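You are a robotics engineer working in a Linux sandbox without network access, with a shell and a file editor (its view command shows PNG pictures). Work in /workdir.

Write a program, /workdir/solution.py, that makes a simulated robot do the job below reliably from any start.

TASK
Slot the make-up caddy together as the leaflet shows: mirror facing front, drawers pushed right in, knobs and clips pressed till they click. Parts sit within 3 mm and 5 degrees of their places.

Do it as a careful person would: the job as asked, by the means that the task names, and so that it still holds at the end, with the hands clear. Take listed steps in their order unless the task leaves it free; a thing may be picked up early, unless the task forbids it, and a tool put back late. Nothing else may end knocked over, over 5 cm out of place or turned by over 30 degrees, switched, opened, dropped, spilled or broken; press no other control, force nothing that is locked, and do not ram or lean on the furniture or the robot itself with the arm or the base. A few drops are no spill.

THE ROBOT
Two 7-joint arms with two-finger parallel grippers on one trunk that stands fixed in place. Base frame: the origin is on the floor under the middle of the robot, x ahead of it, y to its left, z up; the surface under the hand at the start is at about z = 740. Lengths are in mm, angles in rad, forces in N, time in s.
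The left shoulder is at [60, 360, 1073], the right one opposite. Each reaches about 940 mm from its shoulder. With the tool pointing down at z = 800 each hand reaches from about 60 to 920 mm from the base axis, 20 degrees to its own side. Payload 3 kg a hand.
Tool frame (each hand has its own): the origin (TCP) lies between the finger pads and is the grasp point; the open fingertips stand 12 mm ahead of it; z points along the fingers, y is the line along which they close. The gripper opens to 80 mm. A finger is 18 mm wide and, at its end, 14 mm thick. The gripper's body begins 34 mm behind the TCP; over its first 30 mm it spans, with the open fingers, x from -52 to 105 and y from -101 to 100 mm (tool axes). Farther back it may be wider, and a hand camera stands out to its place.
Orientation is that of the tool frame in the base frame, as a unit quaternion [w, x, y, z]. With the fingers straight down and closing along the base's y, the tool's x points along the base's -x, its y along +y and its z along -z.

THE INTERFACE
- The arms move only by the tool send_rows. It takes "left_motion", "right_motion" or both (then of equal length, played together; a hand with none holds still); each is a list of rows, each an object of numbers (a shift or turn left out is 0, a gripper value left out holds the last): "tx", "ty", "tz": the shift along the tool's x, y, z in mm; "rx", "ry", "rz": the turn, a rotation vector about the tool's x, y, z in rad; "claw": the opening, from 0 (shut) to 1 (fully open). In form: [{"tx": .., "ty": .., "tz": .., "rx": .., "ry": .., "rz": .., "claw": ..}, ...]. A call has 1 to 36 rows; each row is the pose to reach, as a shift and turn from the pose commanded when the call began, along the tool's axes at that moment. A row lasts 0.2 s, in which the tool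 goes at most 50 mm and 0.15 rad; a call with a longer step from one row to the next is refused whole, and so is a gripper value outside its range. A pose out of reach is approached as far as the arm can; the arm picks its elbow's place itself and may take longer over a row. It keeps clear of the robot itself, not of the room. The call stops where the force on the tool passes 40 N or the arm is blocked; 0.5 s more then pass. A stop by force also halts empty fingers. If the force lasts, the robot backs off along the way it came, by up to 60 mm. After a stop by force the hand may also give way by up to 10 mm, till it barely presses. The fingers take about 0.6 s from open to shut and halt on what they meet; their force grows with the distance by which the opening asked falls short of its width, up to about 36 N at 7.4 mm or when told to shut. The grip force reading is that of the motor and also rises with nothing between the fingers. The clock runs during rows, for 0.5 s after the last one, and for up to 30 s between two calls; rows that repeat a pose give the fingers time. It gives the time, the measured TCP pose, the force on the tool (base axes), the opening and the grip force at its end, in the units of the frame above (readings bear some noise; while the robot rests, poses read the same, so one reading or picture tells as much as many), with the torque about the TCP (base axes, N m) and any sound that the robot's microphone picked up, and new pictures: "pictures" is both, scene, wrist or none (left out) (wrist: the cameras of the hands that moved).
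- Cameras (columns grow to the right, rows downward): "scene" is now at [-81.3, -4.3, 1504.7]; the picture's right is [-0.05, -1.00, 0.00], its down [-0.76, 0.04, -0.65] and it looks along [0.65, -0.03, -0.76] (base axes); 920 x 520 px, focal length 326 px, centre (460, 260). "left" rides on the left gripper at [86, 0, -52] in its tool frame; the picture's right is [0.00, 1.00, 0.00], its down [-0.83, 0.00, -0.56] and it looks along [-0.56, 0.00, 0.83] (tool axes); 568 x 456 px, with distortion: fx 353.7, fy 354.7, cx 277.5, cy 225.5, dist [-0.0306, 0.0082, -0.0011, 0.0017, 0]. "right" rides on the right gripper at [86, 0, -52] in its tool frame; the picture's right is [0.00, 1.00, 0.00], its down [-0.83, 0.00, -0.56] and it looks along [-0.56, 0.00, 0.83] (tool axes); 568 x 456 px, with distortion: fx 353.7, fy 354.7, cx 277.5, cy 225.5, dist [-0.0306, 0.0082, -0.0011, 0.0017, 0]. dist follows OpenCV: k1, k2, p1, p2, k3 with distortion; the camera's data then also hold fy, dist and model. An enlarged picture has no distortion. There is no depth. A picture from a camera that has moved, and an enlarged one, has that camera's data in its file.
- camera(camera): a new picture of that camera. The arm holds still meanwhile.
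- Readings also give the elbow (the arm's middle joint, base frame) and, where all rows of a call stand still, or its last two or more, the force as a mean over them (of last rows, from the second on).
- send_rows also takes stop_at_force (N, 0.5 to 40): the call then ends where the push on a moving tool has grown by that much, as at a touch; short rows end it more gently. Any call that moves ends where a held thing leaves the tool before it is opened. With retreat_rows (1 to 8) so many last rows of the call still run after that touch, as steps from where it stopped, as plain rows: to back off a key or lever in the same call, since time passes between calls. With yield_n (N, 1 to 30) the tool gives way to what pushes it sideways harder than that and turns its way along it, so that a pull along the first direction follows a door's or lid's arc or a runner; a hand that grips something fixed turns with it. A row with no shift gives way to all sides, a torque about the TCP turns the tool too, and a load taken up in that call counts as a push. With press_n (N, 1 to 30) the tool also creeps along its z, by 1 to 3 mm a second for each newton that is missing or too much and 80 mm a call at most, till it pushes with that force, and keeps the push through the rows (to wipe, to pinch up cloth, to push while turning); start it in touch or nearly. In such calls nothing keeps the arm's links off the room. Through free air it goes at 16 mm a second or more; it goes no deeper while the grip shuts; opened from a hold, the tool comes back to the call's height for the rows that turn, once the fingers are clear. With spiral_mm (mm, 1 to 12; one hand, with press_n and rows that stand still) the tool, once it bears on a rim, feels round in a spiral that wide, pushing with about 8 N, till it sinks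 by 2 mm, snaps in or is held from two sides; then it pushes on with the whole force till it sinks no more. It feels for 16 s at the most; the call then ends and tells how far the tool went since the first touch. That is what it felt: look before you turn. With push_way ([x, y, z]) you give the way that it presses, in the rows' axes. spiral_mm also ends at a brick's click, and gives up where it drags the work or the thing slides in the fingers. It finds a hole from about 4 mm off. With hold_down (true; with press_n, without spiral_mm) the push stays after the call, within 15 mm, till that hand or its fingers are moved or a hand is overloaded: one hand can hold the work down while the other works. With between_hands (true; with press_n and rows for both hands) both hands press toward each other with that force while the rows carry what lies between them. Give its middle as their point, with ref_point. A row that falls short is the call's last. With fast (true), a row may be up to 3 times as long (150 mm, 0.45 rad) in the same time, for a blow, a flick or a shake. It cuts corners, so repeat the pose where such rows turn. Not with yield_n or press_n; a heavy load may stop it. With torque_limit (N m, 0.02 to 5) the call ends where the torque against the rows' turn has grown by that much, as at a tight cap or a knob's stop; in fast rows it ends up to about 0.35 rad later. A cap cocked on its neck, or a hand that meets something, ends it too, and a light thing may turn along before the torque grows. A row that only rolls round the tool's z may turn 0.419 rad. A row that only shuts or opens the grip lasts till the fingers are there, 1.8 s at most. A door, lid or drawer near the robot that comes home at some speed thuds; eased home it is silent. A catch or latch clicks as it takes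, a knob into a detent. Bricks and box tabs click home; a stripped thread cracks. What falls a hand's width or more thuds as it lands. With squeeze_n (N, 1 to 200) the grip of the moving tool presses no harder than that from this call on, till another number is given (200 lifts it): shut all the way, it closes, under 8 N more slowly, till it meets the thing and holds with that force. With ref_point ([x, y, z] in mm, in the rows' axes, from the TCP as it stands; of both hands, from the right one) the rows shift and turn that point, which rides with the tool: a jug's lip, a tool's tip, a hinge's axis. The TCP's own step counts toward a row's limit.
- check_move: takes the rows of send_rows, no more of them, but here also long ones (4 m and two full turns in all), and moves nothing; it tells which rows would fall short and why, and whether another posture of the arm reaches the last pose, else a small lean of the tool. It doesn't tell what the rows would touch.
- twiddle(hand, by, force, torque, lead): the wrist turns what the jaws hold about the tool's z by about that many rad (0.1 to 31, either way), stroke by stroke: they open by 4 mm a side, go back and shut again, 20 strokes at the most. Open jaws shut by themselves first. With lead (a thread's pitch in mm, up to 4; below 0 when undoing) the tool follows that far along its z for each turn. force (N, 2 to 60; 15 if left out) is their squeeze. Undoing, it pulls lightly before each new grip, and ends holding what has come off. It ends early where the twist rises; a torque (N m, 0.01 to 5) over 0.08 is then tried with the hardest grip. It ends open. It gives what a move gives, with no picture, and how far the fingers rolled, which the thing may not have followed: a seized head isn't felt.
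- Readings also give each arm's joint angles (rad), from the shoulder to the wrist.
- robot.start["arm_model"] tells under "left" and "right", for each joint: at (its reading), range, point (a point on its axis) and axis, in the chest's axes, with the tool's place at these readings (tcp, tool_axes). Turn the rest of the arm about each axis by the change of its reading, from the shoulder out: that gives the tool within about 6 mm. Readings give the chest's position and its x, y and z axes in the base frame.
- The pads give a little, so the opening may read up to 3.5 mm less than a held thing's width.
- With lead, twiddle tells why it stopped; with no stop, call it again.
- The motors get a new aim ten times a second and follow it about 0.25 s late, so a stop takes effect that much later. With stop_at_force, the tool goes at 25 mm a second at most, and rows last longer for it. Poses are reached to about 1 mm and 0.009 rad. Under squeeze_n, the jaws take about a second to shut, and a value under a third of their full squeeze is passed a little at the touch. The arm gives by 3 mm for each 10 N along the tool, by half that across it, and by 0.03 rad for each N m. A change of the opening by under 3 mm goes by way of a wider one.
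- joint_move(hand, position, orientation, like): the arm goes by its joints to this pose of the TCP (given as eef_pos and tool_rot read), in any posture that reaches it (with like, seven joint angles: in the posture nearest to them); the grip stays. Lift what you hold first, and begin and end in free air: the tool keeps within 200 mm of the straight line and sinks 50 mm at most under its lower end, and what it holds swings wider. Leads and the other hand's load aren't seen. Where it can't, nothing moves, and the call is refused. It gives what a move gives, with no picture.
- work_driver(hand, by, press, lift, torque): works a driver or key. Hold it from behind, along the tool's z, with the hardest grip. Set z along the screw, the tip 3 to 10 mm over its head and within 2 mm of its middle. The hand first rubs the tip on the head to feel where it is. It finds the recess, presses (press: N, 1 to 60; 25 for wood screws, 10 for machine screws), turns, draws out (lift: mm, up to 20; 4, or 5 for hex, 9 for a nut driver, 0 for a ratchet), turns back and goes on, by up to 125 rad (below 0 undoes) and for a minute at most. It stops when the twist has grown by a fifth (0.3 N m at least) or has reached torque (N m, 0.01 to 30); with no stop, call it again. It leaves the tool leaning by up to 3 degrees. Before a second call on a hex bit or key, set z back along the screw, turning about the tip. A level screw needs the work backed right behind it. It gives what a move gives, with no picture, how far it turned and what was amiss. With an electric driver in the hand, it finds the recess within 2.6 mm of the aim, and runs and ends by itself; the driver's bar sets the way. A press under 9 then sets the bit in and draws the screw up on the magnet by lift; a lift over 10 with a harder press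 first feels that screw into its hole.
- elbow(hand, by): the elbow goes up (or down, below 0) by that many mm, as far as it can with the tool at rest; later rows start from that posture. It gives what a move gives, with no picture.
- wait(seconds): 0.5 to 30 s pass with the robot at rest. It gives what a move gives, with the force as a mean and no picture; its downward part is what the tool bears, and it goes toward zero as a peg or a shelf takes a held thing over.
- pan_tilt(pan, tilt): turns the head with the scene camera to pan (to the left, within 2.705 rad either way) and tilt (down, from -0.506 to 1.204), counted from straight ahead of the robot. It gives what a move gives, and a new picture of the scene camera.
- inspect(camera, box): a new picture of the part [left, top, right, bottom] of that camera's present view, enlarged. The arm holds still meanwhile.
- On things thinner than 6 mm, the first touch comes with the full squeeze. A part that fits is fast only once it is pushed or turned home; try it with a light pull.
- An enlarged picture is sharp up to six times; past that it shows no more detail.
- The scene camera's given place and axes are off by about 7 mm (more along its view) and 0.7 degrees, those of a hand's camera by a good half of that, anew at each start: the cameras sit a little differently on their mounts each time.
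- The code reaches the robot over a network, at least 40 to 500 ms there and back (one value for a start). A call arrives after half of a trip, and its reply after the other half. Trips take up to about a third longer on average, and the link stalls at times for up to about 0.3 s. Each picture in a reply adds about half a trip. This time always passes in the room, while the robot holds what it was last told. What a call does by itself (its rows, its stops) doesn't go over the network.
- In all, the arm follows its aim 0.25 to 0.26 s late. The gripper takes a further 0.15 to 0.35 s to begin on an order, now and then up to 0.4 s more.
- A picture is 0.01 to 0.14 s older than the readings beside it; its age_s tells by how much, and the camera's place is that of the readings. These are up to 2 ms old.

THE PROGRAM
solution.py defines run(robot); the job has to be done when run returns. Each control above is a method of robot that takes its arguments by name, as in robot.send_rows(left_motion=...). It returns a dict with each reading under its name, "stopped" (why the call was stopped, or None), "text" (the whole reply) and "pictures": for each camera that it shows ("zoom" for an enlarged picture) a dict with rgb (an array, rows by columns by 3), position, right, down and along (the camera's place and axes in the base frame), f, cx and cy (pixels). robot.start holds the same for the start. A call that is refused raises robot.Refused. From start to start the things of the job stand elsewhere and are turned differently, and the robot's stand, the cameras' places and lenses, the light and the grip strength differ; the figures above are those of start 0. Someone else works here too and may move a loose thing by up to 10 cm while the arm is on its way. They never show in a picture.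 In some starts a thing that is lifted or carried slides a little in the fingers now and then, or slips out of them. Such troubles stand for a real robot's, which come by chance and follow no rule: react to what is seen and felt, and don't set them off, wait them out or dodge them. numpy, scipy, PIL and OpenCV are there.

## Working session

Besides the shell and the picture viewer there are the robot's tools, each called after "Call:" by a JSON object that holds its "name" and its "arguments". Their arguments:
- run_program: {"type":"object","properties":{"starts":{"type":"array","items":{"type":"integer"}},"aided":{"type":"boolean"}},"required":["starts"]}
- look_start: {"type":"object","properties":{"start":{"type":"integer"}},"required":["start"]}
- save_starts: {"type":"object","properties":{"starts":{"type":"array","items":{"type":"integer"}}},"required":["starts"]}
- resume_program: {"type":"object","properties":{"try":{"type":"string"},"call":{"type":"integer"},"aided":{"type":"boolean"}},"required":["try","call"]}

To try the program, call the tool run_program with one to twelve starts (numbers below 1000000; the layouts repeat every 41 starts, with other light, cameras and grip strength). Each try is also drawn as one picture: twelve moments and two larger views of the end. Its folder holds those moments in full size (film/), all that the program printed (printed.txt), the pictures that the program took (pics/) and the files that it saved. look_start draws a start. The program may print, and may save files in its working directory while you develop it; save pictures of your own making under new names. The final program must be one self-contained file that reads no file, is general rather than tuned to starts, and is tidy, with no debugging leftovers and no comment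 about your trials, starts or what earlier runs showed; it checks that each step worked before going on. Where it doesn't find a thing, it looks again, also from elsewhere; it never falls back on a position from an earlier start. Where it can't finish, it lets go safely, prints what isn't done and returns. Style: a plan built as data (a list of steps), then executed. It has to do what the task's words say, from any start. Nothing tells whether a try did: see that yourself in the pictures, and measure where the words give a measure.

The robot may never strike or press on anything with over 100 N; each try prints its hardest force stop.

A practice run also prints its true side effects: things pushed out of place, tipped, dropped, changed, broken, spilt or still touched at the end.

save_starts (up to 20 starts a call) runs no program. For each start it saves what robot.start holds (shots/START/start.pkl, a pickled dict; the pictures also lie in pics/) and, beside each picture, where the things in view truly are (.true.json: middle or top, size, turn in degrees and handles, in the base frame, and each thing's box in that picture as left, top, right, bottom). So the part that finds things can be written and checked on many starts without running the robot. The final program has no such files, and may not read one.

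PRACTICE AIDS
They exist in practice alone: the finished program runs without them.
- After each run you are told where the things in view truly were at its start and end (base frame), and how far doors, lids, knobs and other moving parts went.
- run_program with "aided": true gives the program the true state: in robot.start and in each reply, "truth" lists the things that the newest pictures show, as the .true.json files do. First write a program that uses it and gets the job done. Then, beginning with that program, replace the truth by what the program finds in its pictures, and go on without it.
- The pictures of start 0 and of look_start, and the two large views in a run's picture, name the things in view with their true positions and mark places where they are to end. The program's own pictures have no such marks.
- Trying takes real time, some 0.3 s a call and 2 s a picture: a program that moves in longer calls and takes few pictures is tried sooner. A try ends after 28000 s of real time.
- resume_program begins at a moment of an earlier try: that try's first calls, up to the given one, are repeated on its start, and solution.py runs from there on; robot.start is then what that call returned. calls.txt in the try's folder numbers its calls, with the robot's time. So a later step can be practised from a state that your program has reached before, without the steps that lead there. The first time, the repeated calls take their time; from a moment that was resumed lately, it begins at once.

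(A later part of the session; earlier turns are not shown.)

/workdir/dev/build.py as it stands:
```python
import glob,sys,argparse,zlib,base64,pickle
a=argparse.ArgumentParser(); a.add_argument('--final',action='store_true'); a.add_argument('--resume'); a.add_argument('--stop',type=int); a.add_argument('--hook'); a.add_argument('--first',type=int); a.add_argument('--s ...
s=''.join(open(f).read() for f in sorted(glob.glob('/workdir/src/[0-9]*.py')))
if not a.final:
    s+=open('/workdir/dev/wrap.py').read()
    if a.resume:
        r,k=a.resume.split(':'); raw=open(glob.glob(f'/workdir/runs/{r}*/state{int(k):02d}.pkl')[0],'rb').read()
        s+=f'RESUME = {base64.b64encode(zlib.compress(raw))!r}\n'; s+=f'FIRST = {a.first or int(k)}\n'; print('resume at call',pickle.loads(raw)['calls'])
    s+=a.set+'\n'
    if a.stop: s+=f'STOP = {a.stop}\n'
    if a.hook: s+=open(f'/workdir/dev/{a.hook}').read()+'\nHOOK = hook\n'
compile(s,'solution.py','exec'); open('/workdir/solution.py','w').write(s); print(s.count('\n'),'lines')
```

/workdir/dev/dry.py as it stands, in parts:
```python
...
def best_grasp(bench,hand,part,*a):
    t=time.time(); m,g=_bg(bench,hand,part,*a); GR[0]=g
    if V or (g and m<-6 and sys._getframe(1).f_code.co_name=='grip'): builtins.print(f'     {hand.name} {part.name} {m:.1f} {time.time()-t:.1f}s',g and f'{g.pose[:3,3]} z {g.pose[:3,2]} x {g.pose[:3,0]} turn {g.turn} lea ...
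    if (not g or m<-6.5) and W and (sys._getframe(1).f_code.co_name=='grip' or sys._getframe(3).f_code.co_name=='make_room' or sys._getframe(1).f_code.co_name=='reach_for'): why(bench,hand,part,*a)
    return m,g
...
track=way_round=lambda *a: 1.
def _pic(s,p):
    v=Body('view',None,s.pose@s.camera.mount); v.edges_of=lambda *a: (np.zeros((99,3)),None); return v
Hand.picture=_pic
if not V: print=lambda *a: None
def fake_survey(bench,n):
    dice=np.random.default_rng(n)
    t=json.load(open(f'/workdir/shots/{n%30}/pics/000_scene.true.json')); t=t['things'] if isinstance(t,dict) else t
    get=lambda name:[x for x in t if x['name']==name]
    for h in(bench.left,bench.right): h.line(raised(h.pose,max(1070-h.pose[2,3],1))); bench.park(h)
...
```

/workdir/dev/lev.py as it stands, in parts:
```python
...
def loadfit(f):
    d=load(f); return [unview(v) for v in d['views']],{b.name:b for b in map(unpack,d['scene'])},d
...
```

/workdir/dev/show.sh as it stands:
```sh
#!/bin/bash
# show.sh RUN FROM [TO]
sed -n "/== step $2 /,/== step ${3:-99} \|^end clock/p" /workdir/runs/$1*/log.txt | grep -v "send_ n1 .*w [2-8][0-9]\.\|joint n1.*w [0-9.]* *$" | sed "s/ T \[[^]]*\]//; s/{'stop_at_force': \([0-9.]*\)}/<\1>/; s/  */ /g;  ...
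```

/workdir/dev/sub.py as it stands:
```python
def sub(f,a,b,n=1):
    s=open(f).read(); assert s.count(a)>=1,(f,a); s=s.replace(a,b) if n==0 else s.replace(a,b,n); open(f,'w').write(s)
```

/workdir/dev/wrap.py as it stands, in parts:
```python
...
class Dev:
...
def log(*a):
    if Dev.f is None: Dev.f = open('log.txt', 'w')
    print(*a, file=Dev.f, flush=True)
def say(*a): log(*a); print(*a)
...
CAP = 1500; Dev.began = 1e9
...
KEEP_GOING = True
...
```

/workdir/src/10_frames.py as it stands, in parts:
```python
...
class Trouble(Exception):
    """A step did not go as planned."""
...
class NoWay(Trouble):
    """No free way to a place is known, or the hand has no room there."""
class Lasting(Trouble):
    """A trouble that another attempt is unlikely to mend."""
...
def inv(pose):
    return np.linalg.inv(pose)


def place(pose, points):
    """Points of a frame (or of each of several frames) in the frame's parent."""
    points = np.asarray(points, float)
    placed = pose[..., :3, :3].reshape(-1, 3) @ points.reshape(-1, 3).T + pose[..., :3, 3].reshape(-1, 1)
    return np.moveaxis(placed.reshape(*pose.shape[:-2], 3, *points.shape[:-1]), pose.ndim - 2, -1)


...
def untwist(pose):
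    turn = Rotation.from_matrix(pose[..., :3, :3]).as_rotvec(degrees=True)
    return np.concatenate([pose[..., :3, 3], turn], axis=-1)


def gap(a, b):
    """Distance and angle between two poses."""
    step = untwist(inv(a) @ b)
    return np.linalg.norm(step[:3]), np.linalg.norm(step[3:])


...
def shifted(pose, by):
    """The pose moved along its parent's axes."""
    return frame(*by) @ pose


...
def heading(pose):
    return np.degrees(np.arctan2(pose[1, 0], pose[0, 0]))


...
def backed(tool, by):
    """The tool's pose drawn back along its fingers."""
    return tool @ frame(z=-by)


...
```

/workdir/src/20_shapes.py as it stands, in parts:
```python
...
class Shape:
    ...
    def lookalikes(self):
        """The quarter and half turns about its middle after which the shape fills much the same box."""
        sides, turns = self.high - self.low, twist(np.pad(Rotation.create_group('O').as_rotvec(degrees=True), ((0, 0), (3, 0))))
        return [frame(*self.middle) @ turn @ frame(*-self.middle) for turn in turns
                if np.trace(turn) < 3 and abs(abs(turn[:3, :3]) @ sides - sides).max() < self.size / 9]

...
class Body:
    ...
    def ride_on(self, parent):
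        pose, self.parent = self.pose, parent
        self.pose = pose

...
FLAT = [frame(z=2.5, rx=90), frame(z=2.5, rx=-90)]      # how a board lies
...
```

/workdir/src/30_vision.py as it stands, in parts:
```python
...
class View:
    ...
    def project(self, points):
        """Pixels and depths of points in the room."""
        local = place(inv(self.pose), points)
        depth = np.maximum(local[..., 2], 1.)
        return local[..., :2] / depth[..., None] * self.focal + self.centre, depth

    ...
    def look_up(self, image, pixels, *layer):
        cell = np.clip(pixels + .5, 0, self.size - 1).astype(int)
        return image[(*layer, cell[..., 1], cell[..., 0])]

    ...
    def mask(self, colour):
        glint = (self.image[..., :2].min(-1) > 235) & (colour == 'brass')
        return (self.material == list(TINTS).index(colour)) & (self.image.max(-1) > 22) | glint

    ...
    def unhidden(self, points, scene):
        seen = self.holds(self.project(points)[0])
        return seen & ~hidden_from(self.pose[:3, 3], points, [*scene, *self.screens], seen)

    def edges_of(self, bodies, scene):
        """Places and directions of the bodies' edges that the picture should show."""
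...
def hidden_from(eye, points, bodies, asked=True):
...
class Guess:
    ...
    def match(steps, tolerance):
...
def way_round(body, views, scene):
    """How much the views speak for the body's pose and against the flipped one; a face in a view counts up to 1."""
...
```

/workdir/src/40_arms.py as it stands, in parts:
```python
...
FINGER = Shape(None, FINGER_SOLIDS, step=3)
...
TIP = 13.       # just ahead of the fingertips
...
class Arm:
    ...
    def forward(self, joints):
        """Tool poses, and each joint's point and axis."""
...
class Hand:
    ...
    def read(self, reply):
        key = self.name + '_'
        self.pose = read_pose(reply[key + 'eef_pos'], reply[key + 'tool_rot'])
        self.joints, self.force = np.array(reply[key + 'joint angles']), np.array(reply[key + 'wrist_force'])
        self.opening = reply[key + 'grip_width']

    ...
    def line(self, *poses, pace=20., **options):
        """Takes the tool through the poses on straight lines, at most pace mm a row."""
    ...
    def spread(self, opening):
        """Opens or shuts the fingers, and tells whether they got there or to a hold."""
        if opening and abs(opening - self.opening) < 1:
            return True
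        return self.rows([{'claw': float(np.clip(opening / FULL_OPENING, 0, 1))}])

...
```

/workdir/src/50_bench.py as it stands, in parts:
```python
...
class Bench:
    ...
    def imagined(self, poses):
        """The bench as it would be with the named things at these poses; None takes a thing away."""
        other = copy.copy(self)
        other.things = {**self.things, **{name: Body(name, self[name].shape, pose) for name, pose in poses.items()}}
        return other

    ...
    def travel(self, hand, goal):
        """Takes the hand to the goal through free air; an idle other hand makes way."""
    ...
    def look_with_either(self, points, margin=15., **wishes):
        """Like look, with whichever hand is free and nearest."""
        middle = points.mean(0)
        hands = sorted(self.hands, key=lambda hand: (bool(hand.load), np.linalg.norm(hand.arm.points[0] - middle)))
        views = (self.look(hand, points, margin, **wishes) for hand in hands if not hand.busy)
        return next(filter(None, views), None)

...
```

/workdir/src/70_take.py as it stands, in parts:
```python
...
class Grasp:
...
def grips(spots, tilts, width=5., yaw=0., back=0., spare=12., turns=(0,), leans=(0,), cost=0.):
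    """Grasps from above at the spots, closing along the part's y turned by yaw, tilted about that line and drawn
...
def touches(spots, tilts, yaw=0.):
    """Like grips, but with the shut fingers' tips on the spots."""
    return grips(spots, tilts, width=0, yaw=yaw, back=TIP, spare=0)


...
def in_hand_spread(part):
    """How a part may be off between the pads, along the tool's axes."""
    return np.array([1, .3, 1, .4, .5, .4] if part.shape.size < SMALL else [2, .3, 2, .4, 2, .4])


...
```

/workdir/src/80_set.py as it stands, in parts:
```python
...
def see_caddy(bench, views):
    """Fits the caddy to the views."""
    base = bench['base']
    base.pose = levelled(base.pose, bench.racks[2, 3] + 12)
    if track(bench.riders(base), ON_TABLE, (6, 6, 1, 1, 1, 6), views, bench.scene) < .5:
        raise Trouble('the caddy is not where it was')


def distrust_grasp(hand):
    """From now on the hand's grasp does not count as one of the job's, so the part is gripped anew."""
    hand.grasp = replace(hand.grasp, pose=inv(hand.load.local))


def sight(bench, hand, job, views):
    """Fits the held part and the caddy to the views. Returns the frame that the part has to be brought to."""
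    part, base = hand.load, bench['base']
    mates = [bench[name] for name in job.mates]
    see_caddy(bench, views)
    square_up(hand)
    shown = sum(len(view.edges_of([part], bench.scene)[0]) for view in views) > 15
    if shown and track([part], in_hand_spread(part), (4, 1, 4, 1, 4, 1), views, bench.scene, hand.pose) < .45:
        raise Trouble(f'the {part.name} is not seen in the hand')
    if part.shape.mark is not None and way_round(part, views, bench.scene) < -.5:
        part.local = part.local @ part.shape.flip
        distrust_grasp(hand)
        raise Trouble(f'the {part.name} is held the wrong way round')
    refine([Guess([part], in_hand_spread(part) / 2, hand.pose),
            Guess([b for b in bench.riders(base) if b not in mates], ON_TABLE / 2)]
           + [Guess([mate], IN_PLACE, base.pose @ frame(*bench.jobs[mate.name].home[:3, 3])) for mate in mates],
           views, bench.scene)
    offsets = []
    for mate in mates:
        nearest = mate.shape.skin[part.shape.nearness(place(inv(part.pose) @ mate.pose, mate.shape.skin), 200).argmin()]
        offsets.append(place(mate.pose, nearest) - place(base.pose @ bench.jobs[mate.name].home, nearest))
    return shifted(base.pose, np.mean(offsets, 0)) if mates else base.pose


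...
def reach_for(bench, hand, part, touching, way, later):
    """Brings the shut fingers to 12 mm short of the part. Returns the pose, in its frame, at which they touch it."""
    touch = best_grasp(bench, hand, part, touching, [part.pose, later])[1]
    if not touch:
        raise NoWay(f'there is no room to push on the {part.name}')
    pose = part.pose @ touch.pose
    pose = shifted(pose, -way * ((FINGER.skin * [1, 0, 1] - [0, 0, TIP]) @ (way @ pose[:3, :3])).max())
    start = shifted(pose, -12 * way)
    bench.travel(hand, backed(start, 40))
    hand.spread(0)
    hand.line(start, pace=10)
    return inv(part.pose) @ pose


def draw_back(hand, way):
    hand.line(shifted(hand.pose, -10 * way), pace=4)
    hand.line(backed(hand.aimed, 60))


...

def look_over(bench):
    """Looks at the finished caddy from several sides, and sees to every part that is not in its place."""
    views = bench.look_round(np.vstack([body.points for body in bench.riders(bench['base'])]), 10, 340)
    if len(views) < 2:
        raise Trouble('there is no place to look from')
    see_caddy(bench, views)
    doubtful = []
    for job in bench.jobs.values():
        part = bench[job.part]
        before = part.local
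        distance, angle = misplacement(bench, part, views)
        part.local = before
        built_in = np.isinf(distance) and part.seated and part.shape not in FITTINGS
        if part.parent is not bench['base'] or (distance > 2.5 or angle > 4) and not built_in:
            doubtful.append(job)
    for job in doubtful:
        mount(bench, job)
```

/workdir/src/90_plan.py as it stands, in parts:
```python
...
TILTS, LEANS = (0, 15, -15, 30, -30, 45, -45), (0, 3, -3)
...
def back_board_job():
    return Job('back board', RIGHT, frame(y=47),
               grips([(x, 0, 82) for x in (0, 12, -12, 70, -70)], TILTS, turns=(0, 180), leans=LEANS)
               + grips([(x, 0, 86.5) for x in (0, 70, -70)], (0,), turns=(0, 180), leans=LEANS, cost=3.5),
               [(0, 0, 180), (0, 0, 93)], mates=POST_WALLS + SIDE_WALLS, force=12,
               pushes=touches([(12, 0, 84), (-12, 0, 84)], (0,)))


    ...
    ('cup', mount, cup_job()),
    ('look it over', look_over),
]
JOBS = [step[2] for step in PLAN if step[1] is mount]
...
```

```bash
cd /workdir; python - <<'E'
exec(open('/workdir/dev/sub.py').read())
sub('src/80_set.py','''def sight(bench, hand, job, views):
''','''def see_load(bench, hand, views):
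    """Fits the held part to the views, also the other ways round if it suits them poorly."""
    part = hand.load

    def tried(local):
        part.local = local
        return track([part], in_hand_spread(part), (4, 1, 4, 1, 4, 1), views, bench.scene, hand.pose), part.local

    support, thought = 1, part.local
    if sum(len(view.edges_of([part], bench.scene)[0]) for view in views) > 15:
        support, thought = tried(thought)
    others = [tried(thought @ turn) for turn in part.shape.lookalikes() if support < .75 and part.shape.rests is FLAT]
    support, part.local = max([(support, thought)] + [other for other in others if other[0] > max(support + .15, .8)],
                              key=lambda result: result[0])
    if support < .45:
        raise Trouble(f'the {part.name} is not seen in the hand')
    if part.shape.mark is not None and way_round(part, views, bench.scene) < -.5:
        part.local = part.local @ part.shape.flip
    if gap(thought, part.local)[1] > 45:
        distrust_grasp(hand)
        raise Trouble(f'the {part.name} is held the wrong way round')


def sight(bench, hand, job, views):
''')
sub('src/80_set.py','''    shown = sum(len(view.edges_of([part], bench.scene)[0]) for view in views) > 15
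    if shown and track([part], in_hand_spread(part), (4, 1, 4, 1, 4, 1), views, bench.scene, hand.pose) < .45:
        raise Trouble(f'the {part.name} is not seen in the hand')
    if part.shape.mark is not None and way_round(part, views, bench.scene) < -.5:
        part.local = part.local @ part.shape.flip
        distrust_grasp(hand)
        raise Trouble(f'the {part.name} is held the wrong way round')
''','''    see_load(bench, hand, views)
''')
sub('src/80_set.py','''    touch = best_grasp(bench, hand, part, touching, [part.pose, later])[1]
    if not touch:
        raise NoWay(f'there is no room to push on the {part.name}')
    pose = part.pose @ touch.pose
    pose = shifted(pose, -way * ((FINGER.skin * [1, 0, 1] - [0, 0, TIP]) @ (way @ pose[:3, :3])).max())
    start = shifted(pose, -12 * way)
    bench.travel(hand, backed(start, 40))
    hand.spread(0)
    hand.line(start, pace=10)
    return inv(part.pose) @ pose
''','''    tips, ahead = FINGER.skin * [1, 0, 1] - [0, 0, TIP], way @ part.pose[:3, :3]
    touching = [replace(t, pose=shifted(t.pose, -ahead * (tips @ (ahead @ t.pose[:3, :3])).max())) for t in touching]
    touch = best_grasp(bench, hand, part, touching, [part.pose, later])[1]
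    if not touch:
        raise NoWay(f'there is no room to push on the {part.name}')
    start = shifted(part.pose @ touch.pose, -12 * way)
    bench.travel(hand, backed(start, 40))
    hand.spread(0)
    hand.line(start, pace=10)
    return touch.pose
''')
sub('src/80_set.py','''def look_over(bench):
''','''def tuck_in(bench, name, edge, pushes):
    """Pushes a built-in part back with a corner of the fingertips if it has come forward. That shows by its colour
    at the points of edge, which lie in the caddy's frame a little before its home."""
    part, base, job, hand = bench[name], bench['base'], bench.jobs[name], bench.right
    for pushed in range(4):
        view = bench.look_with_either(place(base.pose, edge), 60, slopes=(45, 50), distances=(270, 330),
                                      headings=heading(base.pose) + np.array([90, 70, 110, 50, 130]))
        if not view:
            raise Lasting(f'there is no place to look at the {name} from')
        see_caddy(bench, [view])
        points = place(base.pose, edge)
        coloured = view.look_up(view.mask(part.shape.colour), view.project(points[view.unhidden(points, bench.scene)])[0])
        if coloured.sum() <= .7 * len(coloured):
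            return
        if pushed < 3:
            way, home = base.pose[:3, :3] @ job.way, base.pose @ job.home
            with suppress(NoWay):
                jutting = bench.imagined({name: shifted(home, -10 * way)})
                touch = reach_for(jutting, hand, jutting[name], pushes, way, shifted(home, -3 * way))
                hand.line(shifted(home @ touch, way), pace=1, stop_at_force=5)
                draw_back(hand, way)
    raise Lasting(f'the {name} juts out')


def look_over(bench):
''')
sub('src/90_plan.py','''    ('look it over', look_over),
''','''    ('shelf, between the drawers', tuck_in, 'shelf', [(x, -53.5, 45) for x in range(-36, 37, 2)],
     touches([(x, -47.5, -7.8) for x in (29, -29)], (-45,), yaw=90)),
    ('look it over', look_over),
''')
sub('src/90_plan.py','''               grips([(x, 0, 82) for x in (0, 12, -12, 70, -70)], TILTS, turns=(0, 180), leans=LEANS)
''','''               grips([(x, 0, 82) for x in (0, 12, -12, 70, -70)], TILTS, leans=LEANS)
               + grips([(x, 0, 82) for x in (0, 12, -12, 70, -70)], TILTS, turns=(180,), leans=LEANS, cost=1.5)
''')
E
sed -n '120,200p' dev/dry.py
cat > dev/t51.py <<'E'
"""in-hand lookalikes on logged poor fits"""
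exec(open('/workdir/dev/lev.py').read().split("if __name__")[0])
import re,types
for r in sorted(glob.glob(f'runs/{sys.argv[1]}')):
  try: L=open(f'{r}/log.txt').readlines()
  except: continue
  k=0
  for l,nx in zip(L,L[1:]):
    m=re.match(r'  (f\d+) .* track (.*(wall|divider|front|back board|mirror)) .* sup (0.[0-7].)',l)
    if m and 'PLACED' not in nx and k<8:
        k+=1
        views,sc,d=loadfit(f'{r}/{m[1]}.pkl'); part=sc[m[2]]
        h=types.SimpleNamespace(pose=d['guesses'][0][2],load=part,grasp=Grasp(np.eye(4),5,5,0,0,0)); part.ride_on(h); L0=part.local
        t=time.time()
        try: see_load(types.SimpleNamespace(scene=list(sc.values())),h,views); res='kept'
        except Trouble as e: res=e
        print(r[5:],m[1],m[2],m[4],res,untwist(inv(L0)@part.local)[3:].round(),f'{time.time()-t:.1f}s',flush=True)
E
python dev/t51.py '03*'
```

```text
    R=Fake(load(f'/workdir/shots/{n%30}/start.pkl')); R.label='survey'; NOTES=set(); B=Bench(R,JOBS); fake_survey(B,n)
for n in [int(a) for a in sys.argv[1:] if a[0]!='-']:
    t0=time.time(); begin(n)
    builtins.print('== start',n)
    for label,action,*args in PLAN[1:]:
        R.label=label
        if V: builtins.print('  ',label,f'{time.time()-t0:.0f}s')
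        try: action(B,*args)
        except Trouble as e:
            builtins.print('   TROUBLE',label,':',e)
            for h in(B.left,B.right): h.load=None; h.busy=False; R.put(h.name,B.parking(h),h.arm.solve(B.parking(h))[0][0]); h.read(R.state); h.aimed=h.pose
            if action is mount: B[args[0].part].parent=B['base']; B[args[0].part].local=args[0].home
    builtins.print('   site',untwist(B['base'].pose)[[0,1,5]],'calls',R.n,f'{time.time()-t0:.0f}s',flush=True)
037_start57 f056 left post wall 0.79 kept [ 0. -0.  0.] 0.4s
037_start57 f194 mirror 0.78 kept [ 1. -0. -0.] 0.3s
037_start58 f170 mirror 0.76 kept [ 1. -0. -0.] 0.4s
037_start61 f116 left divider 0.60 the left divider is held the wrong way round [ 0. 91.  0.] 1.7s
037_start61 f118 left divider 0.68 the left divider is held the wrong way round [ 0. 90. -0.] 1.9s
037_start61 f120 left divider 0.64 the left divider is held the wrong way round [ 0. 89. -0.] 1.9s
037_start61 f122 left divider 0.61 the left divider is held the wrong way round [ 0. 90. -0.] 1.8s
037_start61 f127 left divider 0.67 the left divider is held the wrong way round [ 0. 94.  0.] 1.8s
037_start61 f129 left divider 0.66 the left divider is held the wrong way round [-0. 90.  0.] 1.6s
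037_start61 f131 left divider 0.69 the left divider is held the wrong way round [-0. 90. -0.] 1.9s
037_start61 f133 left divider 0.67 the left divider is held the wrong way round [-0. 89.  0.] 1.9s
```

```bash
cd /workdir; python - <<'E'
exec(open('/workdir/dev/sub.py').read())
sub('dev/dry.py',"v.edges_of=lambda *a: (np.zeros((99,3)),None); return v","""v.edges_of=lambda *a: (np.zeros((99,3)),None)
    v.mask=lambda c: None; v.project=lambda p: (p,0); v.unhidden=lambda p,sc: ~hidden_from(v.pose[:3,3],p,sc)
    def look_up(m,p):
        first=('jut',R) not in FIRST; FIRST.add(('jut',R))
        if first: builtins.print('     shelf view',s.name,len(p),place(inv(B['base'].pose),v.pose[:3,3]).round())
        return np.full(len(p),first)
    v.look_up=look_up; return v""")
sub('dev/dry.py',"if V or (g and m<-6 and","if V or 'between' in R.label or (g and (m<-6 or part.name=='back board') and")
E
(python dev/dry.py 0 1 2 3 4 5 6 7 > /tmp/d1.txt 2>&1 & python dev/dry.py 8 9 10 11 19 20 21 22 > /tmp/d2.txt 2>&1; wait); cat /tmp/d1.txt /tmp/d2.txt | grep -v aside | sed 's/  */ /g' | cut -c1-170
```

```text
Still running in the background as job /tmp/bash_jobs.1000/bce2d1be9f82 (pid 3131).
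```

```bash
cd /workdir; cat /tmp/d1.txt /tmp/d2.txt | grep -v aside | sed 's/  */ /g' | cut -c1-170
```

```text
== start 0
 right back board -2.7 1.3s [12. 0. 82.] z [-0. 0. -1.] x [ 1. -0. -0.] turn 0 lean 3
 ! left clip : right near other arm 10
 shelf view right 34 [ 0. -287. 278.]
 right shelf -4.5 0.2s [ 29. -60.23 1.39] z [ 0. 0.71 -0.71] x [-0. -0.71 -0.71] turn 0 lean 0
 site [485. -64.99 0. ] calls 612 58s
== start 1
 right back board -7.7 0.9s [70. 0. 82.] z [-0.26 0. -0.97] x [-0.97 0. 0.26] turn 0 lean 3
 shelf view right 34 [ -0. -287. 278.]
 right shelf -4.5 0.2s [ 29. -60.23 1.39] z [ 0. 0.71 -0.71] x [0. 0.71 0.71] turn 0 lean 0
 site [485. -64.99 -0. ] calls 606 69s
== start 2
 right back board -2.7 1.3s [12. 0. 82.] z [-0. 0. -1.] x [ 1. -0. -0.] turn 0 lean 3
 right upper knob -6.0 0.4s [ 0. 8.22 16.66] z [-0. -0.91 -0.41] x [ 0. 0.41 -0.91] turn 90 lean 0
 shelf view right 34 [ -0. -287. 278.]
 right shelf -4.5 0.2s [ 29. -60.23 1.39] z [ 0. 0.71 -0.71] x [0. 0.71 0.71] turn 0 lean 0
 site [485. -64.99 0. ] calls 623 73s
== start 3
 right back board -2.7 1.4s [12. 0. 82.] z [-0. 0. -1.] x [ 1. -0. -0.] turn 0 lean 3
 shelf view right 34 [ 0. -287. 278.]
 right shelf -4.5 0.2s [ 29. -60.23 1.39] z [ 0. 0.71 -0.71] x [0. 0.71 0.71] turn 0 lean 0
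 site [485. -94.99 -0. ] calls 559 49s
== start 4
 right back board -2.7 1.4s [12. 0. 82.] z [-0. 0. -1.] x [ 1. -0. -0.] turn 0 lean 3
 shelf view right 34 [ 0. -287. 278.]
 right shelf -4.5 0.2s [ 29. -60.23 1.39] z [ 0. 0.71 -0.71] x [-0. -0.71 -0.71] turn 0 lean 0
 site [485. -94.99 -0. ] calls 627 80s
== start 5
 right back board -2.7 1.3s [12. 0. 82.] z [-0. 0. -1.] x [ 1. -0. -0.] turn 0 lean 3
 right upper drawer -6.4 0.1s [ 43.25 -27. 33. ] z [ 0. 0.62 -0.79] x [0. 0.79 0.62] turn 0 lean 0
 shelf view right 34 [ -0. -287. 278.]
 right shelf -4.5 0.2s [ 29. -60.23 1.39] z [ 0. 0.71 -0.71] x [0. 0.71 0.71] turn 0 lean 0
 site [485. -64.99 -0. ] calls 638 117s
== start 6
 right back board -2.7 1.3s [12. 0. 82.] z [-0. 0. -1.] x [ 1. -0. -0.] turn 0 lean 3
 shelf view right 34 [ 0. -287. 278.]
 right shelf -4.5 0.2s [ 29. -60.23 1.39] z [ 0. 0.71 -0.71] x [0. 0.71 0.71] turn 0 lean 0
 site [485. -64.99 0. ] calls 590 61s
== start 7
 right back board -7.7 0.9s [70. 0. 82.] z [-0.26 0. -0.97] x [-0.97 0. 0.26] turn 0 lean 3
 ! upper knob : right near other arm 4
 ! upper knob : left near other arm 7
 shelf view right 34 [ -0. -287. 278.]
 right shelf -4.5 0.2s [ 29. -60.23 1.39] z [ 0. 0.71 -0.71] x [0. 0.71 0.71] turn 0 lean 0
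 site [485. -64.99 -0. ] calls 626 62s
== start 8
 right back board -2.7 1.2s [12. 0. 82.] z [-0. 0. -1.] x [ 1. -0. -0.] turn 0 lean 3
 shelf view right 34 [ 0. -287. 278.]
 right shelf -4.5 0.2s [ 29. -60.23 1.39] z [ 0. 0.71 -0.71] x [0. 0.71 0.71] turn 0 lean 0
 site [485. -64.99 -0. ] calls 604 115s
== start 9
 right left clip -7.0 3.2s [ 1.17 -2.76 16.29] z [ 0.1 -0.24 -0.97] x [ 0.38 -0.89 0.26] turn 0 lean 0
 right back board -2.7 1.3s [12. 0. 82.] z [-0. 0. -1.] x [ 1. -0. -0.] turn 0 lean 3
 right lower drawer -6.8 0.1s [-43.25 -27. 33. ] z [ 0. 0.5 -0.87] x [0. 0.87 0.5 ] turn 0 lean 0
 right upper drawer -6.8 0.1s [-43.25 -27. 33. ] z [ 0. 0.34 -0.94] x [-0. -0.94 -0.34] turn 0 lean 0
 shelf view right 34 [ 0. -287. 278.]
 right shelf -4.5 0.2s [ 29. -60.23 1.39] z [ 0. 0.71 -0.71] x [-0. -0.71 -0.71] turn 0 lean 0
 site [485. -64.99 0. ] calls 627 88s
== start 10
 right back board -2.7 1.2s [12. 0. 82.] z [-0. 0. -1.] x [ 1. -0. -0.] turn 0 lean 3
 shelf view right 34 [ -0. -287. 278.]
 right shelf -4.5 0.2s [ 29. -60.23 1.39] z [ 0. 0.71 -0.71] x [0. 0.71 0.71] turn 0 lean 0
 site [485. -64.99 -0. ] calls 639 74s
== start 11
 right back board -2.7 1.2s [12. 0. 82.] z [-0. 0. -1.] x [ 1. -0. -0.] turn 0 lean 3
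 ! upper knob : right near other arm 4
 ! upper knob : left near other arm 7
 shelf view right 34 [ 0. -287. 278.]
 right shelf -4.5 0.2s [ 29. -60.23 1.39] z [ 0. 0.71 -0.71] x [0. 0.71 0.71] turn 0 lean 0
 site [485. -64.99 0. ] calls 604 85s
== start 19
 right back board -2.7 1.5s [12. 0. 82.] z [-0. 0. -1.] x [ 1. -0. -0.] turn 0 lean 3
 shelf view right 34 [ 0. -287. 278.]
 right shelf -4.5 0.2s [ 29. -60.23 1.39] z [ 0. 0.71 -0.71] x [-0. -0.71 -0.71] turn 0 lean 0
 site [485. -94.99 -0. ] calls 623 84s
== start 20
 right back board -3.2 0.8s [12. 0. 82.] z [-0. 0. -1.] x [ 1. -0. -0.] turn 0 lean 3
 ! upper drawer : right near other arm 10
 shelf view right 34 [ 0. -287. 278.]
 right shelf -4.5 0.2s [ 29. -60.23 1.39] z [ 0. 0.71 -0.71] x [-0. -0.71 -0.71] turn 0 lean 0
 site [485. -64.99 -0. ] calls 645 75s
== start 21
 right back board -7.7 1.0s [70. 0. 82.] z [-0.26 0. -0.97] x [-0.97 0. 0.26] turn 0 lean 3
 shelf view right 34 [ 0. -287. 278.]
 right shelf -4.5 0.2s [ 29. -60.23 1.39] z [ 0. 0.71 -0.71] x [-0. -0.71 -0.71] turn 0 lean 0
 site [485. -64.99 -0. ] calls 589 58s
```

```bash
cd /workdir; cat > dev/p_jut.py <<'E'
_ph = push_home
def push_home(bench, hand, job):
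    if job.part == 'shelf' and Dev.label == 'shelf':
        d = Dev.dice.uniform(3.5, 8); say('DEV JUT', round(d, 1)); job = replace(job, home=job.pose((0, -2 - d, 0)))
    return _ph(bench, hand, job)
_m2 = misplacement
def misplacement(bench, part, views):
    r = _m2(bench, part, views)
    return (0, 0) if part.name == 'shelf' and (r[0] < 12 and Dev.label == 'shelf' or Dev.label == 'shelf, once more') else r
NDROPS = 1; DROPPABLE = ['right divider', 'left divider', 'right pocket front', 'left pocket front']; CAP = 1100; KEEP_GOING = False
E
python dev/build.py --set "$(cat dev/p_jut.py)"; cat /tmp/bash_jobs.1000/bce2d1be9f82/rc
```

```text
3040 lines
cat: /tmp/bash_jobs.1000/bce2d1be9f82/rc: No such file or directory
```

Call:
{"name": "run_program", "arguments": {"starts": [64,65,67,68], "aided": true}}

```text
start 64: the program ran to its end; ended at 2546 s after 1209 calls; force stops 0; side effects: none; picture: runs/038_start64/film.png
truly, at the start (base frame, mm): caddy base middle [478.0, -22.0, 746.0], turned 29.0 degrees; sloping side wall middle [578.0, 238.0, 792.0], turned -90.0 degrees; left post wall middle [578.0, 151.0, 830.0], turned -90.0 degrees; sloping side wall middle [578.0, 196.0, 792.0], turned -90.0 degrees; right post wall middle [578.0, 115.0, 830.0], turned -90.0 degrees; pocket front middle [701.0, 240.0, 772.0], turned 90.0 degrees; pocket divider middle [746.0, 240.0, 782.0], turned 90.0 degrees; pocket front middle [701.0, 144.0, 772.0], turned -90.0 degrees; pocket divider middle [746.0, 144.0, 782.0], turned -90.0 degrees; arched mirror middle [790.0, 192.0, 783.0], turned -90.0 degrees; long back board middle [793.0, -75.0, 788.0], turned -90.0 degrees; drawer shelf middle [723.0, -281.0, 758.0], turned -91.0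 degrees; window board middle [724.0, -424.0, 758.0], turned -87.0 degrees; small drawer middle [553.0, -286.0, 759.0], turned -74.0 degrees; small drawer middle [526.0, -418.0, 759.0], turned -78.0 degrees; brush cup middle [596.0, 293.0, 790.0], turned -166.0 degrees
truly, at the end (base frame, mm): caddy base middle [488.0, -50.0, 746.0], turned 1.0 degrees; sloping side wall middle [375.0, -51.0, 790.0], turned 1.0 degrees; left post wall middle [443.0, -50.0, 828.0], turned 1.0 degrees; sloping side wall middle [602.0, -48.0, 790.0], turned 1.0 degrees; right post wall middle [534.0, -49.0, 828.0], turned 0.0 degrees; pocket front middle [402.0, -97.0, 770.0], turned -180.0 degrees; pocket divider middle [401.0, -51.0, 780.0], turned -180.0 degrees; pocket front middle [577.0, -95.0, 770.0], turned 1.0 degrees; pocket divider middle [576.0, -49.0, 780.0], turned 1.0 degrees; arched mirror middle [488.0, -30.0, 901.0], turned 1.0 degrees; long back board middle [488.0, -2.0, 794.0], turned 1.0 degrees; window board middle [489.0, -57.0, 843.0], turned 1.0 degrees; small drawer middle [489.0, -55.0, 771.0], turned 1.0 degrees; small drawer middle [489.0, -55.0, 820.0], turned 1.0 degrees; brush cup middle [409.0, -27.0, 802.0], turned 1.0 degrees; drawer knob middle [489.0, -111.0, 820.0], turned -179.0 degrees
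drops planned {'right divider': 2}
right post wall: 0.4 mm and 0.2 degrees from its place
left post wall: 1.1 mm and 0.2 degrees from its place
right side wall: 0.5 mm and 0.4 degrees from its place
left side wall: 0.4 mm and 0.2 degrees from its place
back board: 0.2 mm and 0.2 degrees from its place
right pocket front: 1.1 mm and 0.3 degrees from its place
left pocket front: 0.2 mm and 0.4 degrees from its place
DEV DROP right divider from [713. 106. 994.]
right divider: dev drop.
right divider: 0.5 mm and 0.1 degrees from its place
left divider: 0.5 mm and 0.2 degrees from its place
DEV JUT 6.1
shelf: 0.0 mm and 0.0 degrees from its place
window board: the window board slipped out of the fingers.
window board: 1.4 mm and 0.1 degrees from its place
lower drawer: 0.7 mm and 0.2 degrees from its place
shelf: 0.0 mm and 0.0 degrees from its place
upper drawer: 1.0 mm and 0.7 degrees from its place
lower knob: 0.8 mm and 0.7 degrees from its place
upper knob: 0.8 mm and 1.2 degrees from its place
mirror: 1.3 mm and 0.3 degrees from its place
right clip: 1.1 mm and 0.3 degrees from its place
left clip: 1.1 mm and 0.2 degrees from its place
cup: the cup slipped out of the fingers.
cup: 1.4 mm and 0.8 degrees from its place
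The caddy is assembled.

start 65: the program ran to its end; ended at 1917 s after 1116 calls; force stops 0; side effects: none; picture: runs/038_start65/film.png
truly, at the start (base frame, mm): caddy base middle [484.0, -63.0, 746.0], turned -152.0 degrees; sloping side wall middle [578.0, 238.0, 792.0], turned -90.0 degrees; left post wall middle [578.0, 152.0, 830.0], turned -90.0 degrees; sloping side wall middle [578.0, 196.0, 792.0], turned -90.0 degrees; right post wall middle [578.0, 115.0, 830.0], turned -90.0 degrees; pocket front middle [701.0, 240.0, 772.0], turned 90.0 degrees; pocket divider middle [746.0, 240.0, 782.0], turned 90.0 degrees; pocket front middle [701.0, 144.0, 772.0], turned -90.0 degrees; pocket divider middle [746.0, 144.0, 782.0], turned -90.0 degrees; arched mirror middle [790.0, 192.0, 783.0], turned -90.0 degrees; long back board middle [793.0, -75.0, 788.0], turned -90.0 degrees; drawer shelf middle [726.0, -290.0, 758.0], turned -90.0 degrees; window board middle [724.0, -427.0, 758.0], turned -90.0 degrees; small drawer middle [531.0, -262.0, 759.0], turned -61.0 degrees; small drawer middle [552.0, -447.0, 759.0], turned -96.0 degrees; brush cup middle [770.0, 382.0, 790.0], turned 16.0 degrees
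truly, at the end (base frame, mm): caddy base middle [485.0, -50.0, 746.0], turned 0.0 degrees; sloping side wall middle [372.0, -50.0, 790.0], turned 0.0 degrees; left post wall middle [439.0, -50.0, 828.0], turned 0.0 degrees; sloping side wall middle [599.0, -50.0, 790.0], turned 0.0 degrees; right post wall middle [531.0, -50.0, 828.0], turned 0.0 degrees; pocket front middle [398.0, -96.0, 770.0], turned 180.0 degrees; pocket divider middle [398.0, -50.0, 780.0], turned 180.0 degrees; pocket front middle [573.0, -96.0, 770.0], turned 0.0 degrees; pocket divider middle [573.0, -50.0, 780.0], turned 0.0 degrees; arched mirror middle [484.0, -30.0, 901.0], turned 0.0 degrees; long back board middle [485.0, -3.0, 794.0], turned 0.0 degrees; drawer shelf middle [485.0, -53.0, 798.0], turned 0.0 degrees; window board middle [485.0, -57.0, 843.0], turned 0.0 degrees; small drawer middle [485.0, -55.0, 771.0], turned 0.0 degrees; small drawer middle [485.0, -55.0, 820.0], turned 0.0 degrees; brush cup middle [404.0, -27.0, 802.0], turned 180.0 degrees
drops planned {'left pocket front': 5}
right post wall: 0.6 mm and 0.3 degrees from its place
left post wall: 0.9 mm and 0.2 degrees from its place
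right side wall: 0.0 mm and 0.2 degrees from its place
left side wall: the left side wall slipped out of the fingers.
left side wall: 0.2 mm and 0.2 degrees from its place
back board: 1.2 mm and 0.4 degrees from its place
right pocket front: 0.7 mm and 0.8 degrees from its place
DEV DROP left pocket front from [ 392. -110.  947.]
left pocket front: dev drop.
left pocket front: 0.5 mm and 0.6 degrees from its place
right divider: 0.5 mm and 0.2 degrees from its place
left divider: 0.6 mm and 0.2 degrees from its place
DEV JUT 4.2
shelf: 0.0 mm and 0.0 degrees from its place
window board: 0.6 mm and 0.2 degrees from its place
lower drawer: 0.5 mm and 0.3 degrees from its place
shelf: 0.0 mm and 0.0 degrees from its place
upper drawer: the upper drawer slipped out of the fingers.
upper drawer: the upper drawer slipped out of the fingers.
upper drawer: 0.6 mm and 1.8 degrees from its place
lower knob: 0.5 mm and 0.4 degrees from its place
upper knob: 1.6 mm and 0.8 degrees from its place
mirror: 1.0 mm and 0.3 degrees from its place
right clip: 0.3 mm and 1.3 degrees from its place
left clip: 0.8 mm and 0.9 degrees from its place
cup: 0.9 mm and 0.9 degrees from its place
The caddy is assembled.

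start 67: the program ran to its end; ended at 1918 s after 994 calls; force stops 0; side effects: none; picture: runs/038_start67/film.png
truly, at the start (base frame, mm): caddy base middle [516.0, -21.0, 746.0], turned -153.0 degrees; sloping side wall middle [578.0, 238.0, 792.0], turned -90.0 degrees; left post wall middle [578.0, 152.0, 830.0], turned -90.0 degrees; sloping side wall middle [578.0, 196.0, 792.0], turned -90.0 degrees; right post wall middle [578.0, 115.0, 830.0], turned -90.0 degrees; pocket front middle [701.0, 240.0, 772.0], turned 90.0 degrees; pocket divider middle [746.0, 240.0, 782.0], turned 90.0 degrees; pocket front middle [701.0, 144.0, 772.0], turned -90.0 degrees; pocket divider middle [746.0, 144.0, 782.0], turned -90.0 degrees; arched mirror middle [790.0, 192.0, 783.0], turned -90.0 degrees; long back board middle [793.0, -75.0, 788.0], turned -90.0 degrees; drawer shelf middle [726.0, -290.0, 758.0], turned -90.0 degrees; window board middle [724.0, -427.0, 758.0], turned -90.0 degrees; small drawer middle [593.0, -310.0, 759.0], turned -90.0 degrees; small drawer middle [597.0, -437.0, 759.0], turned -92.0 degrees; brush cup middle [427.0, 288.0, 790.0], turned 81.0 degrees
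truly, at the end (base frame, mm): caddy base middle [490.0, -53.0, 746.0], turned 1.0 degrees; sloping side wall middle [376.0, -54.0, 790.0], turned 0.0 degrees; left post wall middle [443.0, -53.0, 828.0], turned 1.0 degrees; sloping side wall middle [603.0, -52.0, 790.0], turned 1.0 degrees; right post wall middle [536.0, -52.0, 828.0], turned 0.0 degrees; pocket front middle [403.0, -100.0, 770.0], turned -180.0 degrees; pocket divider middle [402.0, -54.0, 780.0], turned -180.0 degrees; pocket front middle [578.0, -98.0, 770.0], turned 1.0 degrees; pocket divider middle [577.0, -52.0, 780.0], turned 1.0 degrees; arched mirror middle [489.0, -33.0, 901.0], turned 1.0 degrees; long back board middle [489.0, -5.0, 794.0], turned 1.0 degrees; window board middle [489.0, -60.0, 843.0], turned 1.0 degrees; small drawer middle [490.0, -59.0, 771.0], turned 1.0 degrees; small drawer middle [490.0, -58.0, 820.0], turned 0.0 degrees; brush cup middle [408.0, -30.0, 802.0], turned 0.0 degrees; drawer knob middle [490.0, -114.0, 820.0], turned -179.0 degrees
drops planned {'right pocket front': 1}
right post wall: 0.2 mm and 0.1 degrees from its place
left post wall: 0.1 mm and 0.2 degrees from its place
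right side wall: 0.3 mm and 0.2 degrees from its place
left side wall: 0.7 mm and 0.2 degrees from its place
back board: 1.5 mm and 0.4 degrees from its place
DEV DROP right pocket front from [700. 145. 917.]
right pocket front: dev drop.
right pocket front: 0.1 mm and 0.4 degrees from its place
left pocket front: 0.3 mm and 0.3 degrees from its place
right divider: 0.4 mm and 0.2 degrees from its place
left divider: 0.2 mm and 0.4 degrees from its place
DEV JUT 5.0
shelf: 0.0 mm and 0.0 degrees from its place
window board: 0.5 mm and 0.1 degrees from its place
lower drawer: 1.2 mm and 0.7 degrees from its place
shelf: 0.0 mm and 0.0 degrees from its place
upper drawer: 0.2 mm and 1.3 degrees from its place
lower knob: 0.5 mm and 0.4 degrees from its place
upper knob: 1.5 mm and 1.4 degrees from its place
mirror: 1.1 mm and 0.3 degrees from its place
right clip: 1.1 mm and 1.1 degrees from its place
left clip: 0.4 mm and 1.0 degrees from its place
cup: 0.6 mm and 1.0 degrees from its place
The caddy is assembled.

start 68: the program ran to its end; ended at 1068 s after 603 calls; force stops 0; side effects: none; picture: runs/038_start68/film.png
truly, at the start (base frame, mm): caddy base middle [452.0, -87.0, 746.0], turned 51.0 degrees; sloping side wall middle [578.0, 238.0, 792.0], turned -90.0 degrees; left post wall middle [578.0, 152.0, 830.0], turned -90.0 degrees; sloping side wall middle [578.0, 196.0, 792.0], turned -90.0 degrees; right post wall middle [578.0, 115.0, 830.0], turned -90.0 degrees; pocket front middle [701.0, 240.0, 772.0], turned 90.0 degrees; pocket divider middle [746.0, 240.0, 782.0], turned 90.0 degrees; pocket front middle [701.0, 144.0, 772.0], turned -90.0 degrees; pocket divider middle [746.0, 144.0, 782.0], turned -90.0 degrees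; arched mirror middle [790.0, 192.0, 783.0], turned -90.0 degrees; long back board middle [793.0, -75.0, 788.0], turned -90.0 degrees; drawer shelf middle [726.0, -290.0, 758.0], turned -90.0 degrees; window board middle [730.0, -413.0, 758.0], turned -91.0 degrees; small drawer middle [499.0, -299.0, 759.0], turned -72.0 degrees; small drawer middle [538.0, -442.0, 759.0], turned -82.0 degrees; brush cup middle [594.0, 351.0, 790.0], turned -91.0 degrees
truly, at the end (base frame, mm): caddy base middle [487.0, -64.0, 746.0], turned 0.0 degrees; sloping side wall middle [373.0, -64.0, 790.0], turned 0.0 degrees; left post wall middle [441.0, -64.0, 828.0], turned 0.0 degrees; sloping side wall middle [600.0, -64.0, 790.0], turned 0.0 degrees; right post wall middle [533.0, -64.0, 828.0], turned 0.0 degrees; pocket front middle [399.0, -110.0, 770.0], turned 180.0 degrees; pocket divider middle [488.0, -71.0, 754.0], turned 100.0 degrees; pocket front middle [574.0, -110.0, 770.0], turned 0.0 degrees; pocket divider middle [575.0, -64.0, 780.0], turned 0.0 degrees; arched mirror middle [790.0, 192.0, 783.0], turned -90.0 degrees; long back board middle [487.0, -17.0, 794.0], turned 0.0 degrees; drawer shelf middle [726.0, -290.0, 758.0], turned -90.0 degrees; window board middle [730.0, -413.0, 758.0], turned -91.0 degrees; small drawer middle [499.0, -299.0, 759.0], turned -72.0 degrees; small drawer middle [538.0, -442.0, 759.0], turned -82.0 degrees; brush cup middle [594.0, 351.0, 790.0], turned -91.0 degrees
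drops planned {'left divider': 3}
right post wall: 0.5 mm and 0.1 degrees from its place
left post wall: 0.7 mm and 0.1 degrees from its place
right side wall: 0.1 mm and 0.3 degrees from its place
left side wall: 0.4 mm and 0.2 degrees from its place
back board: 0.5 mm and 0.3 degrees from its place
right pocket front: 0.9 mm and 1.0 degrees from its place
left pocket front: 0.1 mm and 0.6 degrees from its place
right divider: 0.1 mm and 0.2 degrees from its place
DEV DROP left divider from [ 477.  -26. 1002.]
left divider: dev drop.
left divider: the left divider lies where the fingers do not get at it.
left divider: the left divider lies where the fingers do not get at it.
left divider: the left divider lies where the fingers do not get at it.
Not done: left divider; clear round the caddy again; shelf; window board; lower drawer; shelf, once more; upper drawer; lower knob; upper knob; mirror; right clip; left clip; cup; shelf, between the drawers; look it over.
```

```bash
cd /workdir; for s in 64 65 67; do echo "-- $s"; grep "PLACED shelf" runs/038_start$s/log.txt | cut -c1-100; W=150 dev/show.sh 038_start$s 25 26; done; W=170 dev/show.sh 038_start68 12 13 | grep -v "^#\|-inf" | head -40; python dev/t49.py '038*' 21 25
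```

```text
-- 64
  PLACED shelf [  0.2  -37.53   0.16  -0.04  -0.11   0.03] [37.53  0.12]
  PLACED shelf [ 0.3  -6.77  0.11  0.04 -0.05 -0.03] [6.78 0.07]
  PLACED shelf [ 0.55 -6.63 -0.   -0.01  0.05  0.13] [6.66 0.14]
  PLACED shelf [-0.01  0.06  0.   -0.    0.12 -0.13] [0.06 0.18]
== step 25 shelf, between the drawers calls 1185 clock 2493 real 2025
 f218 0.1s track base [ 0.05 0.32 -0.1 -0.01 0.04 -0.03] sup 0.82
 grasp 0.1s -5.2 right shelf [ 29. -60.23 1.39] z [ 0. 0.71 -0.71] x [-0. -0.71 -0.71] turn 0 lean 0
#1190 2503.2 r n1 [0 0 0] 0.0 -> [ 518.5 -165.3 825.4] F [-0.7 -0.6 1.2] w 0.0 
#1191 2505.1 r n5 [ 0. 0. 40.] -> [ 518.1 -136.1 795.5] F [-0.4 0.3 -0.3] w 0.0 
#1192 2511.0 r n25 [-16.3 -0. 16.3] <5> -> [ 518.8 -114. 797.3] F [ 0.7 -0.3 -0.7] w 0.0 
#1193 2512.7 r n4 [ 6.9 -0.5 -7.5] -> [ 518.7 -123.5 797.6] F [ 0.7 -0.6 -0.5] w 0.0 
#1194 2514.5 r n4 [ 0. 0. -60.] -> [ 520.6 -166.3 837.8] F [ 0.3 -0.9 0.8] w 0.0 
 f219 0.1s track base [-0.58 1.63 -0.27 -0.06 0.01 0.37] sup 0.80
== step 26 look it over calls 1198 clock 2520 real 2044
-- 65
  PLACED shelf [  0.66 -35.94   0.67  -0.03  -0.01   0.03] [35.95  0.05]
  PLACED shelf [ 0.62 -6.87  0.01 -0.05 -0.01  0.28] [6.89 0.29]
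  PLACED shelf [ 0.06 -6.19  0.09  0.04  0.    0.35] [6.19 0.36]
  PLACED shelf [-0.    0.04  0.   -0.    0.03 -0.03] [0.04 0.04]
== step 25 shelf, between the drawers calls 1092 clock 1868 real 1545
 f213 0.8s track base [-0.39 -0.11 -0.15 0.07 0.01 0.08] sup 0.75
 grasp 0.2s -4.6 right shelf [ 29. -60.23 1.39] z [ 0. 0.71 -0.71] x [0. 0.71 0.71] turn 0 lean 0
#1097 1877.9 r n1 [0 0 0] 0.0 -> [ 512.9 -166. 825. ] F [-0.7 0. -0.2] w 0.0 
#1098 1879.4 r n5 [-0. 0. 40.] -> [ 512.4 -136.8 797.7] F [ 0.9 -0.8 0.2] w 0.0 
#1099 1885.0 r n25 [16.3 0. 16.3] <5> -> [ 513.1 -114.6 797.4] F [-0.4 -1.9 0.4] w 0.0 
#1100 1886.4 r n4 [-6.7 -0.4 -7.1] -> [ 513. -124.5 797.4] F [0.4 0.3 0.2] w 0.0 
#1101 1887.7 r n4 [ 0. 0. -60.] -> [ 512.8 -168. 840.3] F [ 0.2 -1. -0.2] w 0.0 
 f214 0.8s track base [ 0.07 2. 0.07 -0.03 -0.04 0.41] sup 0.78
== step 26 look it over calls 1105 clock 1894 real 1567
-- 67
  PLACED shelf [  0.77 -36.73   0.23  -0.     0.07  -0.01] [36.74  0.07]
  PLACED shelf [ 0.77 -7.57 -0.09 -0.05 -0.04  0.16] [7.6  0.17]
  PLACED shelf [ 0.13 -7.08 -0.27  0.01 -0.28  0.07] [7.09 0.29]
  PLACED shelf [ 0.01 -0.5  -0.02  0.03 -0.13  0.14] [0.5  0.19]
== step 25 shelf, between the drawers calls 970 clock 1868 real 1527
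 f197 1.0s track base [-0.05 -0.35 -0.02 0.05 0.05 -0.03] sup 0.72
 grasp 0.2s -5.1 right shelf [ 29. -60.23 1.39] z [ 0. 0.71 -0.71] x [-0. -0.71 -0.71] turn 0 lean 0
#975 1877.2 r n1 [0 0 0] 0.0 -> [ 519.5 -167.9 826.2] F [ 0.4 -0.5 0. ] w 0.2 
#976 1879.0 r n5 [ 0. -0. 40.] -> [ 519. -139.6 797.5] F [-1. -0.4 0.6] w 0.2 
#977 1884.7 r n25 [-16.3 -0. 16.3] <5> -> [ 519.5 -117.4 797.7] F [ 0.5 -2.1 -0.4] w 0.2 
#978 1886.2 r n4 [ 8.1 -0.4 -7.3] -> [ 519.3 -127.2 798. ] F [ 0.3 0.2 -0.4] w 0.2 
#979 1887.7 r n4 [ 0. 0. -60.] -> [ 519.5 -169.5 839.5] F [-0.9 0.9 0.5] w 0.2 
 f198 0.8s track base [ 0.01 0.38 0.2 -0.04 -0. 0.1 ] sup 0.71
== step 26 look it over calls 983 clock 1893 real 1549
== step 12 left divider calls 527 clock 921 real 783
 > make_room left divider
 grasp 0.1s -2.4 left left divider [ 1.5 0. 64. ] z [-0.34 0. -0.94] x [ 0.94 -0. -0.34] turn 0 lean 0
 < make_room 0s left
 grasp 0.1s -2.4 left left divider [ 1.5 0. 64. ] z [-0.34 0. -0.94] x [ 0.94 -0. -0.34] turn 0 lean 0
 f112 0.3s | pocket rack [-0.01 -0.16 0.11 0.01 -0.07 0.09] sup 0.78 n 493
 f113 0.0s | left divider [-0.01 0.03 -0. -0.05 -0.11 -0.07] sup 1.00 n 117
DEV DROP left divider from [ 477. -26. 1002.]
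TROUBLE dev drop
 > regroup
 f114 0.1s track base [-0.15 -0.5 -0.1 -0. -0.01 -0.07] sup 0.82
 f115 1.0s seek left divider views 1 r 200 q 0.08 [606.15 -65.48 742.18 55.6 87.26 87.2 ]
 posture r dev 0.61 wall 60 from [ 0.94 0.56 -0.01 1.45 -0.17 1.33 0.48] want [ 1.07 0.35 -0.02 1.9 -0.27 1.06 2.25] got [ 1.63 0.42 -0.63 1.9 0. 1.04 2.07]
 f116 3.2s seek left divider views 3 r 160 q 0.72 [515.61 -65.86 754.29 -67.64 -81.14 72.44]
 f117 2.4s seek left divider views 3 r 45 q 0.91 [515.58 -65.82 753.13 -64.42 -76.57 76.03]
 < regroup
== step 12 left divider calls 580 clock 1019 real 845
 > make_room left divider
 < make_room 0s None
 > pick_up left divider
 < pick_up 0s False
 > free_up left divider
 > drag left divider
 < drag 0s False
TROUBLE the left divider lies where the fingers do not get at it
 > regroup
 f118 0.1s track base [-0.31 0.14 0.12 -0.02 -0.02 -0.03] sup 0.84
 < regroup
== step 12 left divider calls 589 clock 1040 real 855
 > make_room left divider
 < make_room 0s None
 > pick_up left divider
 < pick_up 0s False
 > free_up left divider
 > drag left divider
 < drag 0s False
TROUBLE the left divider lies where the fingers do not get at it
 > regroup
 f119 0.1s track base [ 0.33 -0.21 0.11 -0.05 -0.05 -0.04] sup 0.83
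 < regroup
4
```

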